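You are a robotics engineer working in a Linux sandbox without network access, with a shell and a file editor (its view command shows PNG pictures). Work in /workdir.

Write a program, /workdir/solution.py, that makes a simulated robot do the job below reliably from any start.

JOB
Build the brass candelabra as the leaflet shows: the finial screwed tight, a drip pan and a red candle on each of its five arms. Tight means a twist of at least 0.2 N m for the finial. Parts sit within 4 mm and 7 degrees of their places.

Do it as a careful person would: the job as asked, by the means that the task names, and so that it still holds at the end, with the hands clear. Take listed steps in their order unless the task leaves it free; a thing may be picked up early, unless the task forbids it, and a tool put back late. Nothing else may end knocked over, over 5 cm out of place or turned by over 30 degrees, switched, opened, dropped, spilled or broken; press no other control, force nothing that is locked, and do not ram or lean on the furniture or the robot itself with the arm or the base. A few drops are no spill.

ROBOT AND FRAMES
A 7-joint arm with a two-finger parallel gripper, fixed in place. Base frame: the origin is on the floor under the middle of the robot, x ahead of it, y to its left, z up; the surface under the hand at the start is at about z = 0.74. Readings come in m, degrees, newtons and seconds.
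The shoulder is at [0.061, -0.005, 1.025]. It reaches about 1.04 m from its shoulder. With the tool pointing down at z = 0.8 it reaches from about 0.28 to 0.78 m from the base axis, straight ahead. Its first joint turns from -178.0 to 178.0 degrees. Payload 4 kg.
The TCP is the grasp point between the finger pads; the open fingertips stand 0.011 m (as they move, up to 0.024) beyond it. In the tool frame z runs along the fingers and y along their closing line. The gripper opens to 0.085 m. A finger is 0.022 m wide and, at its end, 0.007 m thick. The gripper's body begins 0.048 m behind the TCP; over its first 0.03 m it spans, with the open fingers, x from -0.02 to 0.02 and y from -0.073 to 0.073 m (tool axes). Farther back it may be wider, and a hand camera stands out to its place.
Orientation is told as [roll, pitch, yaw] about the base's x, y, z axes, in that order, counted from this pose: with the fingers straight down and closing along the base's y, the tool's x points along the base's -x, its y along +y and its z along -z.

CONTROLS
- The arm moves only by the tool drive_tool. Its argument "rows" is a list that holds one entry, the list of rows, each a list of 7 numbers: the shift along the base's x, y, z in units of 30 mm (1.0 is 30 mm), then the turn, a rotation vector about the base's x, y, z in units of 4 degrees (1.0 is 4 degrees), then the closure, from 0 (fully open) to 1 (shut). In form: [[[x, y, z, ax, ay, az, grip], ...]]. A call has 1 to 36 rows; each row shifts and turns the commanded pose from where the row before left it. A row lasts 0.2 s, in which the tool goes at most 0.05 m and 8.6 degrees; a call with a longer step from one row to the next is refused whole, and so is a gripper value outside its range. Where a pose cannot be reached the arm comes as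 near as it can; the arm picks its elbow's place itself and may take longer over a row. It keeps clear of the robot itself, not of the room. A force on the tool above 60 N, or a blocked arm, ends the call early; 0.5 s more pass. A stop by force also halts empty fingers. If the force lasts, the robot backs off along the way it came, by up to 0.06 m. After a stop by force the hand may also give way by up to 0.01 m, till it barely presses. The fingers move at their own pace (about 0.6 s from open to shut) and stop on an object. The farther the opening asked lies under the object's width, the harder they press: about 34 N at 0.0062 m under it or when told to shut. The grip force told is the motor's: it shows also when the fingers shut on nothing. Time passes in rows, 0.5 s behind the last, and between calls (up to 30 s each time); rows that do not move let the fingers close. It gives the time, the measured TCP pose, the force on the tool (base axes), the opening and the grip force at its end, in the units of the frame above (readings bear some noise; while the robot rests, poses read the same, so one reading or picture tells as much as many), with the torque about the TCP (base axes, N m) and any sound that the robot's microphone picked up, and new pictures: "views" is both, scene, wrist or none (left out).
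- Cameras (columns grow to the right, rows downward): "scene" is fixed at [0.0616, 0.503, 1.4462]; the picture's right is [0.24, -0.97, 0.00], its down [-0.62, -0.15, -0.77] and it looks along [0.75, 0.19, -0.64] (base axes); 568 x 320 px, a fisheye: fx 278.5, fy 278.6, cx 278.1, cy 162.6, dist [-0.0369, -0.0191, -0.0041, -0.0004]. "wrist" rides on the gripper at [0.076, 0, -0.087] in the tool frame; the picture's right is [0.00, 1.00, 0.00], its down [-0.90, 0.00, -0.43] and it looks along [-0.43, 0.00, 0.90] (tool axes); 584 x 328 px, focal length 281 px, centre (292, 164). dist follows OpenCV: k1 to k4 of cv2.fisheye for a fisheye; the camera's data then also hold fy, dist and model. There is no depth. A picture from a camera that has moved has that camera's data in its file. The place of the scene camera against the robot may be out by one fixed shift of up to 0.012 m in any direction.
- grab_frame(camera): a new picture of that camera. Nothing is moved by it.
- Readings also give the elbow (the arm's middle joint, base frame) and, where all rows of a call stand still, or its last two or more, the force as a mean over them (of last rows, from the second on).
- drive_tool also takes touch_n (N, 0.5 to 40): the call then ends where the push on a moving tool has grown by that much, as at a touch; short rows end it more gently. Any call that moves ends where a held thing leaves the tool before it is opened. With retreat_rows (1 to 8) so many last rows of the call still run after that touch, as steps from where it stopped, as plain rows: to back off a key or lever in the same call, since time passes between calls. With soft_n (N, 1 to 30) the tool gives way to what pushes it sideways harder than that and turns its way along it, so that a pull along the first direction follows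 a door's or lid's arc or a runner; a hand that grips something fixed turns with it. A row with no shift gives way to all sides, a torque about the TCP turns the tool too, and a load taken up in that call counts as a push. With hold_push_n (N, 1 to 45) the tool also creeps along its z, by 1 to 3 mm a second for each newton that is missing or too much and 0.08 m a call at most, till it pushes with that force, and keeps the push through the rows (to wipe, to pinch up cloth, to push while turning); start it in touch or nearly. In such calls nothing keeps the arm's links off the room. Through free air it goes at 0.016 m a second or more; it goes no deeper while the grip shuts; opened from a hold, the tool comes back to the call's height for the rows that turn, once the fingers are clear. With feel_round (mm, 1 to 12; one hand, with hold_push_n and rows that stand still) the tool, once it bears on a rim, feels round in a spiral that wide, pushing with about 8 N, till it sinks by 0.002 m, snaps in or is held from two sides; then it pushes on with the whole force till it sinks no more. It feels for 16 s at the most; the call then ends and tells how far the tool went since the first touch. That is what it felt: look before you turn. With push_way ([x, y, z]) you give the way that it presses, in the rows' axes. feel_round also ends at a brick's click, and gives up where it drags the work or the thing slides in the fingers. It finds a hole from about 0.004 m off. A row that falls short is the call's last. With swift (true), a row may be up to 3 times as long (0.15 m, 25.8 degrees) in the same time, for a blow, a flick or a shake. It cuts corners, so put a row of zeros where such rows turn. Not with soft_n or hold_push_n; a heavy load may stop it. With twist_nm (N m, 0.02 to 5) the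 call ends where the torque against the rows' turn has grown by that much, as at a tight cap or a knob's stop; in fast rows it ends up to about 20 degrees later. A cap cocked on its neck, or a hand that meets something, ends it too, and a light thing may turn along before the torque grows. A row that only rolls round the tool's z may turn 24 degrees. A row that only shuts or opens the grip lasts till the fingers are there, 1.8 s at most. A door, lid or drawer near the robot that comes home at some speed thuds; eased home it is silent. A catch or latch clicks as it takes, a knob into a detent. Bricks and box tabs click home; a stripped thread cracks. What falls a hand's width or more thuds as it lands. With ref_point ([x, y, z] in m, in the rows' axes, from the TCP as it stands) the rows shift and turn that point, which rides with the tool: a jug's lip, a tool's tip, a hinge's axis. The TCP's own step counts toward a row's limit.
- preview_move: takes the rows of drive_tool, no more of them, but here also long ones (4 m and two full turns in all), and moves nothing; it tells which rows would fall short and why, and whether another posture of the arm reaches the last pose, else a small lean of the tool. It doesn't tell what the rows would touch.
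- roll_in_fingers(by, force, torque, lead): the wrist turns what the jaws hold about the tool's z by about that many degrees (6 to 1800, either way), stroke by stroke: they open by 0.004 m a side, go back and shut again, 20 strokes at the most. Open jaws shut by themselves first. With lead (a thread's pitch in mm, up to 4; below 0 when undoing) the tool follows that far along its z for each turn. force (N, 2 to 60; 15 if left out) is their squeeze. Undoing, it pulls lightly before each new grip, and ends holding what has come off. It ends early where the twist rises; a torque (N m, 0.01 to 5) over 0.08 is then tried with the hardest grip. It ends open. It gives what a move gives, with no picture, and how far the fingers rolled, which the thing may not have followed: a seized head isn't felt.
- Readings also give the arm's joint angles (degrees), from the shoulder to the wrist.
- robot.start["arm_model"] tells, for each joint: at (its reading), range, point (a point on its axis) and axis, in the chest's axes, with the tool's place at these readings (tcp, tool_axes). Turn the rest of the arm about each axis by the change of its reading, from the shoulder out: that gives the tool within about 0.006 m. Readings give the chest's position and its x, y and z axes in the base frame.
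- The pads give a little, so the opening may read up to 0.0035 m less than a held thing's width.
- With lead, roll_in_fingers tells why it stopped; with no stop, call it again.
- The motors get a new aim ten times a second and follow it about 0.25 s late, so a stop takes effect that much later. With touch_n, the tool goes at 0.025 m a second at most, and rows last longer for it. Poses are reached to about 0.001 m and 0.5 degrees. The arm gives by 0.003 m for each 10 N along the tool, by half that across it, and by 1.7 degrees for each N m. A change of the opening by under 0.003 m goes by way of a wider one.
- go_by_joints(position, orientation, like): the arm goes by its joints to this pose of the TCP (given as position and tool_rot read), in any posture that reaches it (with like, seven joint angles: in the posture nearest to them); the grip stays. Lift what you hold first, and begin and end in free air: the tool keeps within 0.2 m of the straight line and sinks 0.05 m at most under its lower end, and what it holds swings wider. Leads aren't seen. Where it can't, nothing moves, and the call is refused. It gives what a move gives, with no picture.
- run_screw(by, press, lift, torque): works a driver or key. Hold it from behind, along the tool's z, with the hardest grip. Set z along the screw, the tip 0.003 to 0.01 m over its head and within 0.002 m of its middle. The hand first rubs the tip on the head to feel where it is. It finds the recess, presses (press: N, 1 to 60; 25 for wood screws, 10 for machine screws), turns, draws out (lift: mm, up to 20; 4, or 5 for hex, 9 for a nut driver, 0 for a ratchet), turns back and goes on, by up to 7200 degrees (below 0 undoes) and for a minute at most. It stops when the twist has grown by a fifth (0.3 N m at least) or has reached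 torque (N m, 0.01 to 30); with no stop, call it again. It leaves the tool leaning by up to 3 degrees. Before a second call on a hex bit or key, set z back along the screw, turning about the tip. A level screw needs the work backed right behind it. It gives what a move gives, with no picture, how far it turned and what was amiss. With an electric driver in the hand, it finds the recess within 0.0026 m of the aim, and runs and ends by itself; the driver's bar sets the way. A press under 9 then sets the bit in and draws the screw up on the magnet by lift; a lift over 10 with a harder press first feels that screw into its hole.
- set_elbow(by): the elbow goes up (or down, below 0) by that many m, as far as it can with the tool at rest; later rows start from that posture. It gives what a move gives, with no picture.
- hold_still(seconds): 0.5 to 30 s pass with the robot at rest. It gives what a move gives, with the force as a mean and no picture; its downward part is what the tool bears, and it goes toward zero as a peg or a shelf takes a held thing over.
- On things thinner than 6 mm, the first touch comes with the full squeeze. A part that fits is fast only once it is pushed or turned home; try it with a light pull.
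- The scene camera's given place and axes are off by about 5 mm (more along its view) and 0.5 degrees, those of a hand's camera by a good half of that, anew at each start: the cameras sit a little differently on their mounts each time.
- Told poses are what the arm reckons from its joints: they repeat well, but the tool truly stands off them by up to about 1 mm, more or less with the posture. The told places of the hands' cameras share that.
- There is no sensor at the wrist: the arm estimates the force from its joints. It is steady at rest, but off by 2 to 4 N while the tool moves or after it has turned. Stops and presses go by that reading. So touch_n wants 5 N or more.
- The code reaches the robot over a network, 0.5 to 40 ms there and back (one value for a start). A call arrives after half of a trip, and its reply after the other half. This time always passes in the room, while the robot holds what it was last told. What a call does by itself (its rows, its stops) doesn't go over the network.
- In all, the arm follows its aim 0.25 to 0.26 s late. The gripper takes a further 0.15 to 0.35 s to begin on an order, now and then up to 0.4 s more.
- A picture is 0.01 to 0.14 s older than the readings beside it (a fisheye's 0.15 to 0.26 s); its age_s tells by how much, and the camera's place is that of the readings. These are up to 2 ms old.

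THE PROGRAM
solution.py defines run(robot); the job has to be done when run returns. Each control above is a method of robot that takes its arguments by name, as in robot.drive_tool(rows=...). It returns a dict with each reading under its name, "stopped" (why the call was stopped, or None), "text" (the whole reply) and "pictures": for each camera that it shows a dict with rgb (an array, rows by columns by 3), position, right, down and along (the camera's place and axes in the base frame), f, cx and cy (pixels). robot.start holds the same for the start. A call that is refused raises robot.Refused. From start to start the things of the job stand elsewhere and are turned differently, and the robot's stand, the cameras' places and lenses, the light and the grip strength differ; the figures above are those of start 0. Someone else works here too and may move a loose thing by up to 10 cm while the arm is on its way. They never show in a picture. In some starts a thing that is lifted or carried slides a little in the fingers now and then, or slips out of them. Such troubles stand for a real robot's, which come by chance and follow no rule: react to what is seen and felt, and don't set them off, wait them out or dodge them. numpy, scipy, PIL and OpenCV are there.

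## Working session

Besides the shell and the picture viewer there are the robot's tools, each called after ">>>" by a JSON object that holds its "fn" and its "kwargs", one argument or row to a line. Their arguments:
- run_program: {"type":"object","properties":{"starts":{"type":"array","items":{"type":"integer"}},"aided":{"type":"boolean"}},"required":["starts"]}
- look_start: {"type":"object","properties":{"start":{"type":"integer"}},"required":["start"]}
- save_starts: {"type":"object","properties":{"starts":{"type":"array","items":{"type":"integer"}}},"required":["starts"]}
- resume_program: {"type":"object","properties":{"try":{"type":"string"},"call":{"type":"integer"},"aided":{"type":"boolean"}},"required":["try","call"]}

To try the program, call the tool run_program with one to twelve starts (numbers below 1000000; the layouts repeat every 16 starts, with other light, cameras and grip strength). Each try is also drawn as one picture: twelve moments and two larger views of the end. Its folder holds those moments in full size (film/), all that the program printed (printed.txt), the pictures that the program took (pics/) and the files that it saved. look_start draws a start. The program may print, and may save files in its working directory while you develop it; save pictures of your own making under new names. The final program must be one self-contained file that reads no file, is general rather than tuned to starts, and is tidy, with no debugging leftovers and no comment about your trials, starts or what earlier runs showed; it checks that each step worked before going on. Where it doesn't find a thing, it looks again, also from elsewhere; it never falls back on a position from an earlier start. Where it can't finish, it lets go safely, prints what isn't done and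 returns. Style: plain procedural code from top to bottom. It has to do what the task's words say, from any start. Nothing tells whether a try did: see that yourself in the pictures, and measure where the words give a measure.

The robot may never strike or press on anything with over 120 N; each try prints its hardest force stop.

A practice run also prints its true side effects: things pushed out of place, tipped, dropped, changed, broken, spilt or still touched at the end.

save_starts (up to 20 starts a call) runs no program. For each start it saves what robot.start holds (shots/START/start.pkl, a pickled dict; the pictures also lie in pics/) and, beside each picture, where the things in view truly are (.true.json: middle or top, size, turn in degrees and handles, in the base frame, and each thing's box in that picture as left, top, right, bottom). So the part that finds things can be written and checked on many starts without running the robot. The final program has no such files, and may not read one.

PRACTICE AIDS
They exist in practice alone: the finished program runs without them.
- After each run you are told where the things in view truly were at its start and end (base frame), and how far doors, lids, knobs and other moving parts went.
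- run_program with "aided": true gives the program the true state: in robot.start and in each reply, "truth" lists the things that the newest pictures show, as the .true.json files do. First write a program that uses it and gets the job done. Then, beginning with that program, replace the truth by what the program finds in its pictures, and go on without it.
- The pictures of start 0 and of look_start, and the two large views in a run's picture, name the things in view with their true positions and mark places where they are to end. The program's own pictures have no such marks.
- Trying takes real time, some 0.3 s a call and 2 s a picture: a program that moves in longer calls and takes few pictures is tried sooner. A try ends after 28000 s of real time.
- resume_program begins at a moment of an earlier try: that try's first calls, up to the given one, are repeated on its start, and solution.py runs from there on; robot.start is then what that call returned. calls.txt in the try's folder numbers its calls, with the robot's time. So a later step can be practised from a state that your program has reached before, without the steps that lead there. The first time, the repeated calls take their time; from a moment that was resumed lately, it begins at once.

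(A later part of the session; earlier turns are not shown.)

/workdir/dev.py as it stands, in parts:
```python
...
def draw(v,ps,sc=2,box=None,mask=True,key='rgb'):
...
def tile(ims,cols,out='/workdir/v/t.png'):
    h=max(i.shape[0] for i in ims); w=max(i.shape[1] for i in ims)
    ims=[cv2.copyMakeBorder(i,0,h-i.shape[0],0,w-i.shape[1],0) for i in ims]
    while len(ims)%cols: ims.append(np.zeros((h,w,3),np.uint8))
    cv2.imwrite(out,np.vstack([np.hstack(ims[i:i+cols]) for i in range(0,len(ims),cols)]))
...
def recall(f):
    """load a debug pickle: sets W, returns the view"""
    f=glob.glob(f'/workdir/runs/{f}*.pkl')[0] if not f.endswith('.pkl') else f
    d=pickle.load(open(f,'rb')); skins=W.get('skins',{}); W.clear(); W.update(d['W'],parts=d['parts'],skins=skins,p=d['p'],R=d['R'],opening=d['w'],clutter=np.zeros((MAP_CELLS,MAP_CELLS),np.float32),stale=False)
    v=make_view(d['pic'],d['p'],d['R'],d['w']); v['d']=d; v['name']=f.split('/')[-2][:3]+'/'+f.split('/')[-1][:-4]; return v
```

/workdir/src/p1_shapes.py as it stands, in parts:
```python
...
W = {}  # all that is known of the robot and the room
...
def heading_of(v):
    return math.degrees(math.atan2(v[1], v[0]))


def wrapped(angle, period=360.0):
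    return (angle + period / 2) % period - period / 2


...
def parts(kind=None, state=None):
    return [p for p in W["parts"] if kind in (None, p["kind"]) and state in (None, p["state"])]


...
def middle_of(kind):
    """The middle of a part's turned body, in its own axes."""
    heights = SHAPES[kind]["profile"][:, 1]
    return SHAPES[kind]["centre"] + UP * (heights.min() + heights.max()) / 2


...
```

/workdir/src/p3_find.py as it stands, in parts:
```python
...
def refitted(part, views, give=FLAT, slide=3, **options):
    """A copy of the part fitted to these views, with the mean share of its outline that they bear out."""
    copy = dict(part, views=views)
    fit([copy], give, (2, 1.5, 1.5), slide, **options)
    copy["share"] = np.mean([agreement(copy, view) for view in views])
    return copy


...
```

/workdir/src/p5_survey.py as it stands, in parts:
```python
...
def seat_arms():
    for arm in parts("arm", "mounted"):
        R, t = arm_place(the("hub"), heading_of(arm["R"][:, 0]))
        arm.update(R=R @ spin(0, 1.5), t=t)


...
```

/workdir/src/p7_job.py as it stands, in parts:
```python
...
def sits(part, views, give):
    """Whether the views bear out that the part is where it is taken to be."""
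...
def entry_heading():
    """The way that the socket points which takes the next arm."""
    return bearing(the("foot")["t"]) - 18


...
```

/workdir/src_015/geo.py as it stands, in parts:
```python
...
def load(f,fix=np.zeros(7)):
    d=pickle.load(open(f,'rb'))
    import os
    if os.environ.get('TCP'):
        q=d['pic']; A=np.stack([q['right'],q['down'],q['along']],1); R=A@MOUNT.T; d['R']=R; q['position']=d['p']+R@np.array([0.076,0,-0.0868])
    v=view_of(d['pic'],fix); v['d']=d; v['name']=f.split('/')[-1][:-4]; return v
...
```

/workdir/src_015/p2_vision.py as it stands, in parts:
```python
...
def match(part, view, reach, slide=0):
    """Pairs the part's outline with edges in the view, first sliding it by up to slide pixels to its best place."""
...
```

View /workdir/v/t.png

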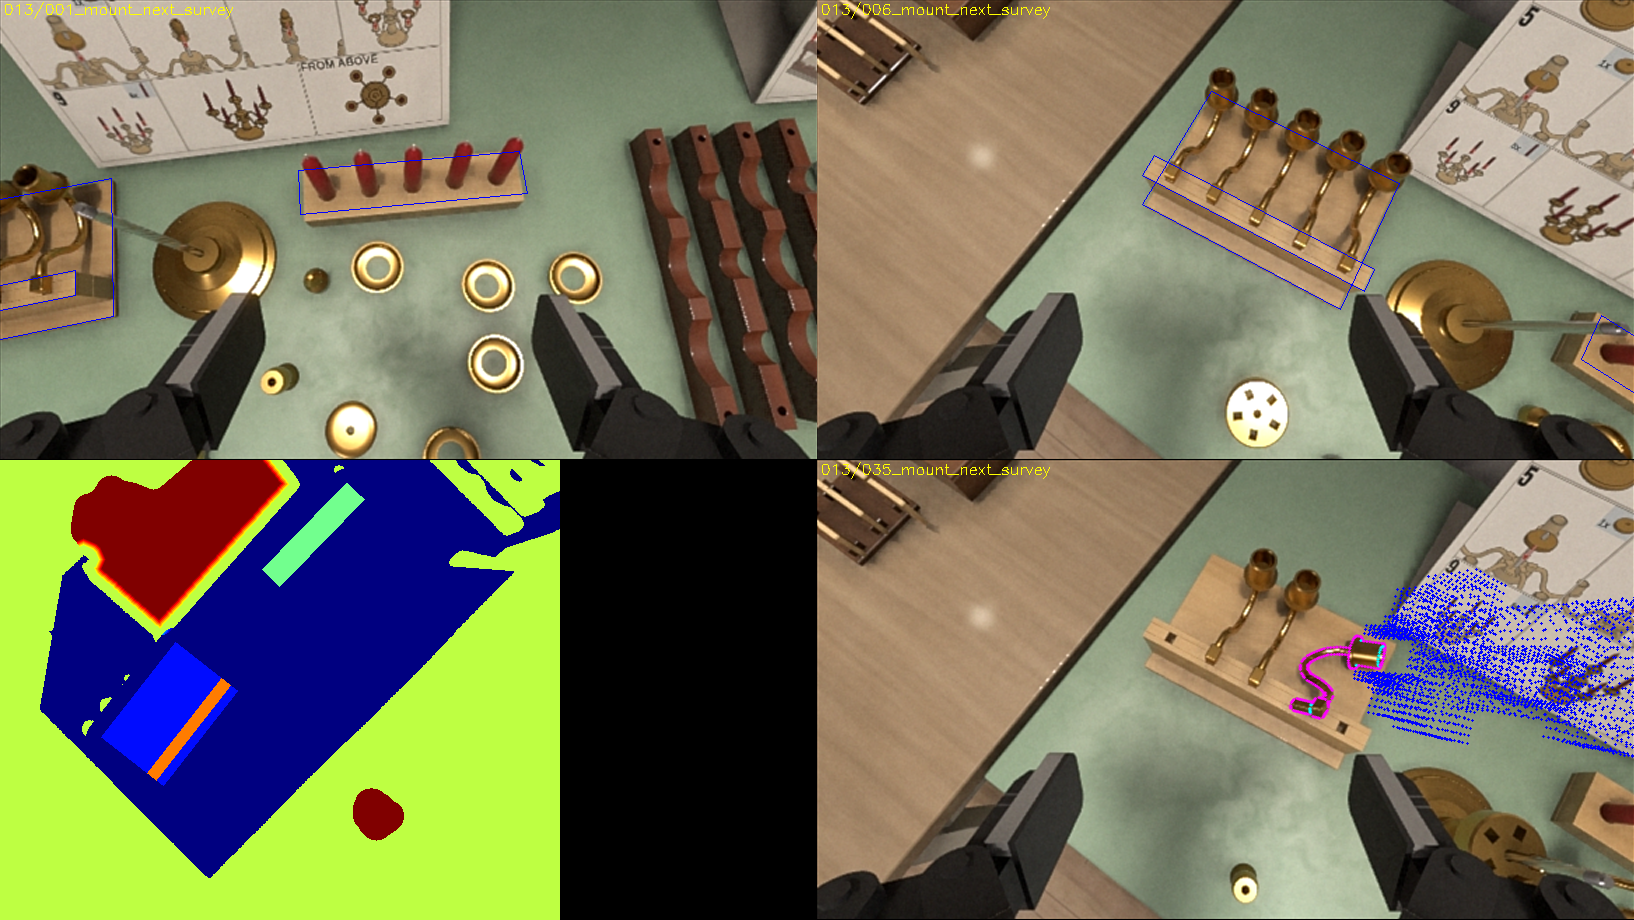

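```bash
cd /workdir; cat > t14.py <<'E'
from dev import *
import collections
out=collections.defaultdict(list); ims=[]
for f in sorted(glob.glob('runs/013_start*/*mount_next_plug_in.pkl')):
    v=recall(f); seat_arms()
    a=min(parts('arm','mounted'),key=lambda a:np.linalg.norm(a['t']+a['R']@a['hold'][0].T@-a['hold'][1]-W['p'])*0+abs(wrapped(heading_of(a['R'][:,0])-entry_heading()+60)))
    s=refitted(a,[v],(0.5,0.5,0.5,0,1,3)); m=middle_of('arm')
    print(f[5:20],len(parts('arm','mounted')),f"sight {match(a,v,1.5)['sight']:.2f} share {s['share']:.2f} off {1000*np.linalg.norm(s['t']-a['t']+(s['R']-a['R'])@m):.1f}",sits(a,[v],(0.5,0.5,0.5,0,1,3)))
    if 'start1/' in f or 'start3/' in f and len(ims)<6: ims.append(draw(v,[a],1.2,mask=False))
tile(ims,2)
E
python t14.py
```

```text
013_start1/020_ 1 sight 0.65 share 0.65 off 4.7 False
013_start1/023_ 2 sight 0.63 share 0.94 off 0.9 True
013_start1/026_ 3 sight 0.65 share 0.82 off 3.6 True
013_start1/029_ 4 sight 0.64 share 0.83 off 3.0 True
013_start1/032_ 5 sight 1.00 share 0.64 off 4.4 False
013_start10/026 1 sight 0.65 share 0.87 off 3.0 True
013_start10/029 2 sight 0.66 share 0.82 off 3.3 True
013_start10/032 3 sight 0.61 share 0.60 off 0.7 True
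013_start10/035 4 sight 0.64 share 0.88 off 3.9 True
013_start10/039 5 sight 0.72 share 0.83 off 2.9 True
013_start12/016 1 sight 0.62 share 0.76 off 1.3 True
013_start12/019 2 sight 0.64 share 0.83 off 0.4 True
013_start12/022 3 sight 0.63 share 0.60 off 3.0 True
013_start12/025 4 sight 0.54 share 0.81 off 3.2 True
013_start12/028 5 sight 0.95 share 0.80 off 3.5 True
013_start13/022 1 sight 0.67 share 0.60 off 4.0 True
013_start13/025 2 sight 0.63 share 0.87 off 2.0 True
013_start13/028 3 sight 0.65 share 0.95 off 1.6 True
013_start13/031 4 sight 0.66 share 0.81 off 3.7 True
013_start13/034 5 sight 1.00 share 0.85 off 1.2 True
013_start2/016_ 1 sight 0.66 share 0.70 off 1.1 True
013_start2/027_ 2 sight 0.65 share 0.72 off 1.3 True
013_start2/030_ 3 sight 0.66 share 0.64 off 1.6 True
013_start2/033_ 4 sight 0.66 share 0.80 off 2.5 True
013_start2/036_ 5 sight 0.59 share 0.77 off 1.4 True
013_start4/018_ 1 sight 0.65 share 0.89 off 1.8 True
013_start4/021_ 2 sight 0.63 share 0.89 off 1.7 True
013_start4/024_ 3 sight 0.66 share 0.86 off 3.6 True
013_start4/027_ 4 sight 0.65 share 0.85 off 2.9 True
013_start4/030_ 5 sight 0.51 share 0.85 off 5.0 False
013_start5/018_ 1 sight 0.67 share 0.82 off 2.6 True
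013_start5/021_ 2 sight 0.67 share 0.74 off 2.5 True
013_start5/024_ 3 sight 0.67 share 0.80 off 1.6 True
013_start5/027_ 4 sight 0.65 share 0.84 off 3.5 True
013_start5/030_ 5 sight 1.00 share 0.63 off 4.6 False
013_start6/025_ 1 sight 0.65 share 0.70 off 4.1 False
013_start6/028_ 2 sight 0.62 share 0.79 off 0.9 True
013_start6/043_ 3 sight 0.64 share 0.59 off 4.8 False
013_start6/046_ 4 sight 0.61 share 0.89 off 3.9 True
013_start7/020_ 1 sight 0.65 share 0.68 off 3.5 True
013_start7/023_ 2 sight 0.64 share 0.85 off 1.6 True
013_start8/031_ 1 sight 0.62 share 0.89 off 4.2 False
013_start8/042_ 2 sight 0.55 share 0.74 off 2.1 True
013_start8/045_ 3 sight 0.62 share 0.55 off 4.7 False
013_start8/048_ 4 sight 0.52 share 0.88 off 4.1 False
013_start8/059_ 5 sight 0.55 share 0.83 off 1.4 True
013_start9/022_ 1 sight 0.63 share 0.79 off 1.3 True
013_start9/025_ 2 sight 0.65 share 0.94 off 1.0 True
013_start9/028_ 3 sight 0.64 share 0.74 off 3.3 True
013_start9/031_ 4 sight 0.62 share 0.83 off 3.3 True
013_start9/034_ 5 sight 1.00 share 0.74 off 2.6 True
```

View /workdir/v/t.png

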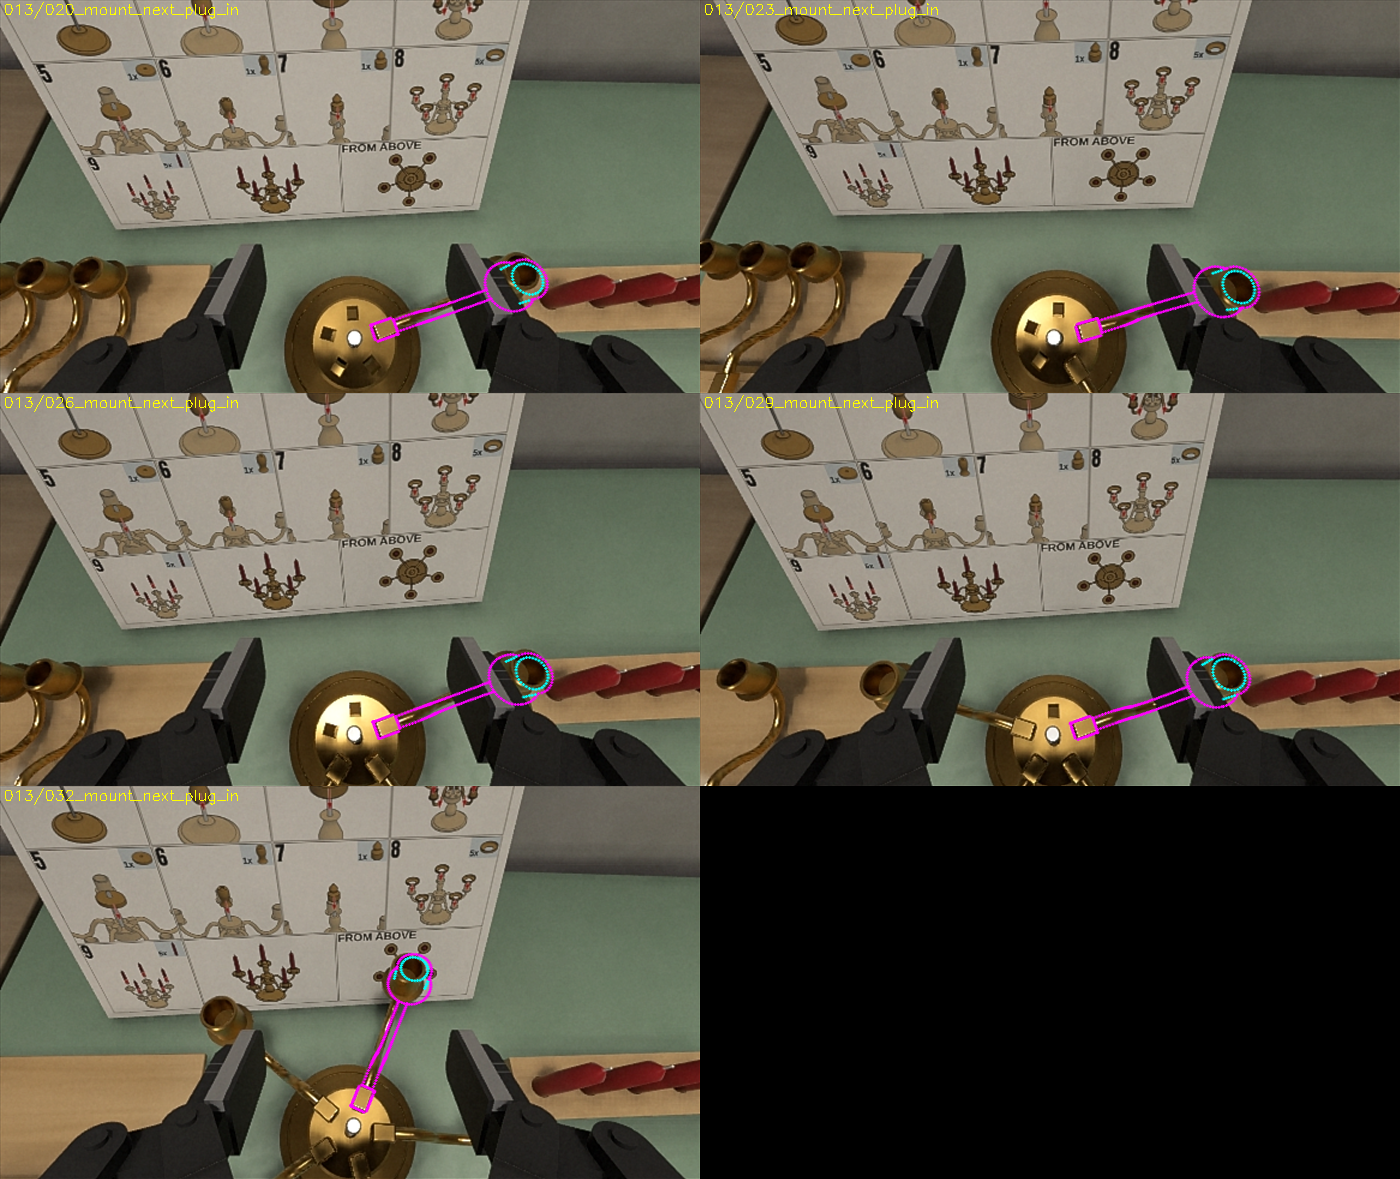

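```bash
cd /workdir; cat > t15.py <<'E'
import pickle,glob,sys,numpy as np
np.set_printoptions(precision=1,suppress=True,linewidth=200)
for d in sorted(glob.glob(f'runs/{sys.argv[1]}_start*')):
    last=None
    for f in sorted(glob.glob(d+'/*.pkl')):
        T=pickle.load(open(f,'rb'))['truth'] or []
        hub=[t for t in T if 'socket hub' in t['name']]; arms=[t for t in T if 'candelabra arm' in t['name'] and t['centre'][2]>0.83 and t['centre'][2]<0.86]
        if hub and len(arms)==5: last=f,hub[0],arms
    if last:
        f,hub,arms=last; c=np.array(hub['centre'])
        rel=[(a['yaw']-hub['yaw']+36)%72-36 for a in arms]
        pos=[]
        for a in arms:
            v=np.array(a['centre'])-c; ang=(np.degrees(np.arctan2(v[1],v[0]))-hub['yaw']+36)%72-36; pos.append(np.radians(ang)*np.hypot(*v[:2])*1000)
        print(f[5:32],'yaw',np.array(rel),'side mm',np.array(pos),'tilt',[a['tilt'] for a in arms],hub['tilt'])
E
python t15.py 013
```

```text
(no output)
```

```bash
cd /workdir; python - <<'E'
import pickle,glob
for f in sorted(glob.glob('runs/013_start1/*.pkl'))[31:46:2]:
    T=pickle.load(open(f,'rb'))['truth'] or []
    print(f[16:],[(t['name'][:14],t['yaw']) for t in T if 'arm' in t['name'] or 'hub' in t['name']])
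E
```

```text
032_mount_next_plug_in.pkl [('five socket hu', -47.0), ('hub cover', -77.0), ('candelabra arm', 169.0), ('candelabra arm', -47.0), ('candelabra arm', 25.0), ('candelabra arm', -119.0)]
034_stack_show.pkl [('five socket hu', -47.0), ('hub cover', -43.0), ('candelabra arm', 169.0), ('candelabra arm', -47.0), ('candelabra arm', 25.0), ('candelabra arm', -119.0)]
036_pick_confirm.pkl [('five socket hu', -47.0), ('hub cover', -43.0), ('candelabra arm', 169.0), ('candelabra arm', -47.0), ('candelabra arm', 25.0), ('candelabra arm', -119.0)]
038_stack_verify.pkl [('five socket hu', -47.0), ('hub cover', -43.0), ('candelabra arm', 169.0), ('candelabra arm', -47.0), ('candelabra arm', 25.0), ('candelabra arm', -119.0)]
040_screw_on_show.pkl [('five socket hu', -47.0), ('hub cover', -43.0), ('candelabra arm', 169.0), ('candelabra arm', -47.0), ('candelabra arm', 25.0), ('candelabra arm', -119.0)]
042_mount_next_study_cups.pkl [('five socket hu', -47.0), ('hub cover', -44.0), ('candelabra arm', 169.0), ('candelabra arm', -47.0), ('candelabra arm', 25.0), ('candelabra arm', -119.0)]
044_mount_next_study_cups.pkl [('five socket hu', -47.0), ('hub cover', -44.0), ('candelabra arm', 169.0), ('candelabra arm', -47.0), ('candelabra arm', 25.0), ('candelabra arm', -119.0)]
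046_onto_cup_show.pkl [('five socket hu', -47.0), ('hub cover', -44.0), ('candelabra arm', 169.0), ('candelabra arm', -47.0), ('candelabra arm', 25.0), ('candelabra arm', -119.0)]
```

```bash
cd /workdir; ls; wc -l src/*; cat mk.sh; cat src/p0* src/p1_shapes.py
```

```text
__pycache__
cal0.pkl
cal0.py
cal1.pkl
cal1.py
chk.py
chk2.py
chk3.py
dev.py
ds
ed.py
lg.sh
mk.sh
mont.py
pics
rect.py
runs
sh.py
shots
shp0.py
shp1.py
shp2.py
solution.py
src
src_013
src_015
start0
t1.py
t10.py
t11.py
t12.py
t13.py
t14.py
t15.py
t2.py
t3.py
t4.py
t5.py
t6.py
t7.py
t8.py
t9.py
v
     1 src/armmodel.py
    92 src/geo.py
    19 src/ik.py
   230 src/p1_shapes.py
   225 src/p2_vision.py
   219 src/p3_find.py
   249 src/p4_move.py
   229 src/p5_survey.py
   341 src/p6_grip.py
   481 src/p7_job.py
    11 src/x1.py
    19 src/x2.py
    29 src/x3.py
    18 src/x4.py
    24 src/x5.py
    31 src/x6.py
    63 src/x7.py
     9 src/x8.py
    13 src/x9.py
    48 src/xlib.py
    74 src/z_debug.py
  2425 total
cd /workdir; if [ "$1" = final ]; then cat src/p[0-9]*.py > solution.py; else cat src/p[0-9]*.py src/z_debug.py > solution.py; fi; python -m py_compile solution.py && wc -l solution.py
"""Builds the five-arm brass candelabra, guided by the wrist camera.

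Lengths are in metres and angles in degrees; the shapes of the parts are written in millimetres.
A part is a dict with its kind, its pose (R, t) in the base frame and its state: loose, fallen, held or mounted.
"""
import itertools
import math

import cv2
import numpy as np
from scipy.spatial import cKDTree
from scipy.spatial.transform import Rotation

W = {}  # all that is known of the robot and the room
UP = np.array([0.0, 0.0, 1.0])
TOOL_DOWN = np.diag([-1.0, 1.0, -1.0])


# ---------------------------------------------------------------- small geometry

def unit(v):
    return v / (np.linalg.norm(v, axis=-1, keepdims=True) + 1e-12)


def spin(heading, droop=0.0):
    """Axes turned to a heading, with their x dipped by droop."""
    return Rotation.from_euler("yz", [droop, heading], degrees=True).as_matrix()


def turned(vector):
    return Rotation.from_rotvec(vector).as_matrix()


def heading_of(v):
    return math.degrees(math.atan2(v[1], v[0]))


def wrapped(angle, period=360.0):
    return (angle + period / 2) % period - period / 2


def angle_between(a, b):
    return math.degrees(math.acos(np.clip(unit(a) @ unit(b), -1, 1)))


def gap(a, b):
    """Distance in plan."""
    return np.linalg.norm((np.asarray(a)[..., :2] - np.asarray(b)[..., :2]), axis=-1)


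def corners(low, high):
    return np.array(np.meshgrid(*zip(low, high))).reshape(3, -1).T


def ramp(x, low, high):
    return np.clip((x - low) / (high - low), 0, 1)


# ---------------------------------------------------------------- the parts

def lathe(profile, creases=(), x=0.0):
    """A turned body from its (radius, height) outline; creases are corners that show as lines."""
    p = np.array(profile, float) / 1000
    grid = np.zeros((int(p[:, 1].max() * 4000) + 3, int(p[:, 0].max() * 4000) + 3), np.uint8)
    cv2.fillPoly(grid, [np.round(p * 4000 * 16).astype(np.int32)], 1, shift=4)
    grid = cv2.erode(grid, np.ones((3, 3), np.uint8))
    return dict(profile=p, grid=grid, creases=creases, centre=np.array([x / 1000, 0, 0]))


def socket_lines():
    lines = []
    for k in range(5):
        ring = np.array([(14, -4.1, 22), (24, -4.1, 22), (24, 4.1, 22), (14, 4.1, 22)]) @ spin(72 * k).T / 1000
        lines += [(ring[i - 1], ring[i]) for i in range(4)]
    return np.array(lines)


ARM_TUBE = np.array([(10.1, 0, 5.8), (19.2, 0, 6.9), (26, 0, 6.2), (33.9, 0, -2.2), (39.6, 0, -10.9),
                     (46.1, 0, -25.1), (55.3, 0, -33.9), (65.9, 0, -38.8), (76.2, 0, -38.9), (87.6, 0, -33.7),
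                     (97.1, 0, -26.3), (102.9, 0, -14.4), (103.7, 0, -2)]) / 1000
ARM_BLOCK = np.array([(-5, -5.6, 0), (10.2, 5.6, 11.2)]) / 1000
ARM_PEG = np.array([(-5.4, -3.75, -19.6), (4, 3.75, 0)]) / 1000
PEG_TIP = np.array([-0.0007, 0, -0.0196])
CUP = [(0, 2.8), (17.8, 2.8), (17.8, 6.1), (13.3, 6.1), (13.3, 31.2), (10.4, 31.2), (10.4, 9), (0, 9)]
SHAPES = {
    "foot": lathe([(0, 0), (67.9, 0), (67.9, 5.1), (57.4, 12.5), (21.7, 23.4), (15, 30), (15, 36), (4, 36),
                   (4, 191), (3, 194), (0, 194)]),
    "thick": lathe([(4.2, 0), (14.9, 0), (18.5, 3.4), (19.9, 10.7), (20.8, 18), (19.7, 23.2), (16.2, 30.4),
                    (12.7, 37.1), (11.1, 41.7), (11.1, 46.7), (12.9, 51.8), (17, 54.9), (4.2, 54.9)], [12]),
    "hub": dict(lathe([(4.2, 0), (28.8, 0), (30.8, 2), (30.8, 19.8), (28.8, 22), (4.2, 22)], [5]),
                lines=socket_lines()),
    "cover": lathe([(4.2, 0), (25.8, 0), (25.8, 7.9), (25.4, 8.8), (17, 10.2), (8, 11), (4.2, 11)], [6]),
    "slim": lathe([(4.2, 0), (13.9, 0), (10.9, 3.7), (8.8, 8.9), (9.1, 15), (10.8, 20.9), (12.5, 24.6),
                   (12.8, 32.4), (11.9, 39), (10, 44.8), (4.2, 45)], [9, 10]),
    "finial": lathe([(0, 0), (13, 0), (13.3, 13.4), (11.2, 18.7), (7.8, 22.7), (9.5, 28.4), (0.4, 41), (0, 41)], [2]),
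    "pan": lathe([(14.2, 0), (26.6, 0), (28.1, 10.3), (26.3, 10.3), (24.8, 3), (14.2, 1.4)], [2, 3]),
    "candle": lathe([(0, 0), (9.5, 0), (9.5, 22), (8.15, 98.5), (2, 110), (0, 110)]),
    "arm": dict(lathe(CUP, [5], 103.7), tube=ARM_TUBE, boxes=[ARM_BLOCK]),
    "free arm": dict(lathe(CUP, [5], 103.7), tube=ARM_TUBE, boxes=[ARM_BLOCK, ARM_PEG]),
    "cup": lathe(CUP, [5]),
}
TUBE_RADIUS = 0.00395


def new_part(kind, t, R=np.eye(3)):
    """A loose part; hidden is the stretch of its height that does not show, as of a candle in its block."""
    hidden = (-1, 0.03) if kind == "candle" and R[2, 2] > 0.9 else (0, 0)
    return dict(kind=kind, t=np.array(t, float), R=R, state="loose", hidden=hidden, views=[])


def parts(kind=None, state=None):
    return [p for p in W["parts"] if kind in (None, p["kind"]) and state in (None, p["state"])]


def others(part):
    return [p for p in parts() if p is not part]


def the(kind):
    return parts(kind)[0]


def solid(shape, points):
    """Which points lie in the shape's body."""
    q = points - shape["centre"]
    grid = shape["grid"]
    i = np.round(q[..., 2] * 4000).astype(int)
    j = np.round(np.hypot(q[..., 0], q[..., 1]) * 4000).astype(int)
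    inside = (i > 0) & (grid[np.clip(i, 0, grid.shape[0] - 1), np.minimum(j, grid.shape[1] - 1)] > 0)
    for low, high in shape.get("boxes", ()):
        inside |= ((points > low + 3e-4) & (points < high - 3e-4)).all(-1)
    return inside


def along_line(a, b, step):
    count = max(1, round(np.linalg.norm(b - a) / step))
    return a + (b - a) * ((np.arange(count) + 0.5) / count)[:, None]


def lathe_edges(shape, eye, step):
    """Contours of a turned body: a list of (points, tangent, outward)."""
    p, eye, found = shape["profile"], eye - shape["centre"], []
    side = np.roll(p, -1, 0) - p
    normal = unit(np.stack([side[:, 1], -side[:, 0]], 1))
    away, facing = max(math.hypot(eye[0], eye[1]), 1e-6), math.atan2(eye[1], eye[0])
    for i, (r, z) in enumerate(p):
        if r > 0 and side[i - 1, 0] * side[i, 1] > side[i - 1, 1] * side[i, 0]:
            a = np.linspace(-math.pi, math.pi, max(14, int(2 * math.pi * r / step)), endpoint=False)
            before, after = [n[0] * (away * np.cos(a) - r) + n[1] * (eye[2] - z) > 0 for n in normal[[i - 1, i]]]
            a = facing + a[(before != after) | (before & after & (i in shape["creases"]))]
            out = np.stack([np.cos(a), np.sin(a), 0 * a], 1)
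            n = normal[i - 1] + normal[i]
            found.append((out * r + UP * z, np.cross(UP, out), out * n[0] + UP * n[1]))
        cosine = (r - normal[i, 1] * (eye[2] - z) / normal[i, 0]) / away if normal[i, 0] > 0.05 else 2
        if abs(cosine) < 1:
            for a in (facing + math.acos(cosine), facing - math.acos(cosine)):
                plane = np.array([[math.cos(a), math.sin(a), 0], UP])
                slant = np.linalg.norm(np.cross(unit(side[i] @ plane), unit(eye - (p[i] + side[i] / 2) @ plane)))
                points = along_line(p[i], p[i] + side[i], step / max(slant, 0.05))
                found.append((points @ plane, side[i] @ plane, normal[i] @ plane))
    return [(points + shape["centre"], tangent, outward) for points, tangent, outward in found]


def box_edges(box, eye, step):
    found = []
    for axis in range(3):
        i, j = (axis + 1) % 3, (axis + 2) % 3
        for a, b in ((0, 0), (0, 1), (1, 0), (1, 1)):
            ends, outward = box.copy(), np.zeros(3)
            ends[:, i], ends[:, j] = box[a, i], box[b, j]
            outward[[i, j]] = 2 * a - 1, 2 * b - 1
            front = (eye - ends[0]) * outward > 0
            if front[i] != front[j]:
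                found.append((along_line(*ends, step / 2)[1:-1], ends[1] - ends[0], outward))
    return found


def outline(shape, eye, step):
    """The edges that show from eye (shape's axes): points, tangents, outward directions, and which bound it."""
    found = lathe_edges(shape, eye, step)
    if "tube" in shape:
        found += [edge for box in shape["boxes"] for edge in box_edges(box, eye, step)]
        for a, b in zip(shape["tube"], shape["tube"][1:]):
            for outward in unit(np.cross(b - a, eye - a)) * np.array([[1], [-1]]):
                found.append((along_line(a, b, step) + outward * TUBE_RADIUS, b - a, outward))
    for a, b in shape.get("lines", ()):
        found.append((along_line(0.85 * a + 0.15 * b, 0.15 * a + 0.85 * b, step / 2), b - a, np.cross(b - a, UP)))
    points, tangent, outward = [np.vstack([np.broadcast_to(f[k], f[0].shape) for f in found]) for k in range(3)]
    tangent, outward, ray = unit(tangent), unit(outward), unit(eye - points)
    depth = np.arange(0.0008, min(0.11, 2.2 * shape["profile"].max()), 0.001)[None, :, None]
    keep = ~solid(shape, points[:, None] + ray[:, None] * depth).any(1)
    points, tangent, outward, ray = points[keep], tangent[keep], outward[keep], ray[keep]
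    across = unit(np.cross(tangent, ray))
    across *= np.sign((across * outward).sum(1, keepdims=True))
    bounds = ~solid(shape, (points + across * step / 2)[:, None] - ray[:, None] * depth).any(1)
    return points, tangent, outward, bounds


def block(low, high):
    """Points over the faces of a box."""
    grid = np.meshgrid(*[np.linspace(a, b, 2 + int((b - a) / 0.007)) for a, b in zip(low, high)])
    points = np.array(grid).reshape(3, -1).T
    return points[(np.isclose(points, low) | np.isclose(points, high)).any(1)]


def skin(kind):
    """Points all over a part, in its own axes."""
    if kind not in W["skins"]:
        shape, found = SHAPES[kind], []
        p = shape["profile"]
        for r, z in np.vstack([p] + [along_line(a, b, 0.005) for a, b in zip(p, p[1:]) if gap(a, b) > 0.007]):
            a = np.linspace(0, 2 * math.pi, max(4, int(r * 1200)), endpoint=False)
            found.append(np.stack([r * np.cos(a), r * np.sin(a), z + 0 * a], 1) + shape["centre"])
        if kind == "arm":
            tube = np.vstack([along_line(a, b, 0.005) for a, b in zip(ARM_TUBE, ARM_TUBE[1:])])
            found += [block(*ARM_BLOCK), block(*ARM_PEG)]
            found += [tube + TUBE_RADIUS * d for d in np.vstack([np.eye(3), -np.eye(3)])]
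        W["skins"][kind] = np.vstack(found)
    return W["skins"][kind]


def middle_of(kind):
    """The middle of a part's turned body, in its own axes."""
    heights = SHAPES[kind]["profile"][:, 1]
    return SHAPES[kind]["centre"] + UP * (heights.min() + heights.max()) / 2


def body(part):
    return skin(part["kind"]) @ part["R"].T + part["t"]
cat: 'src/p0*': No such file or directory
```

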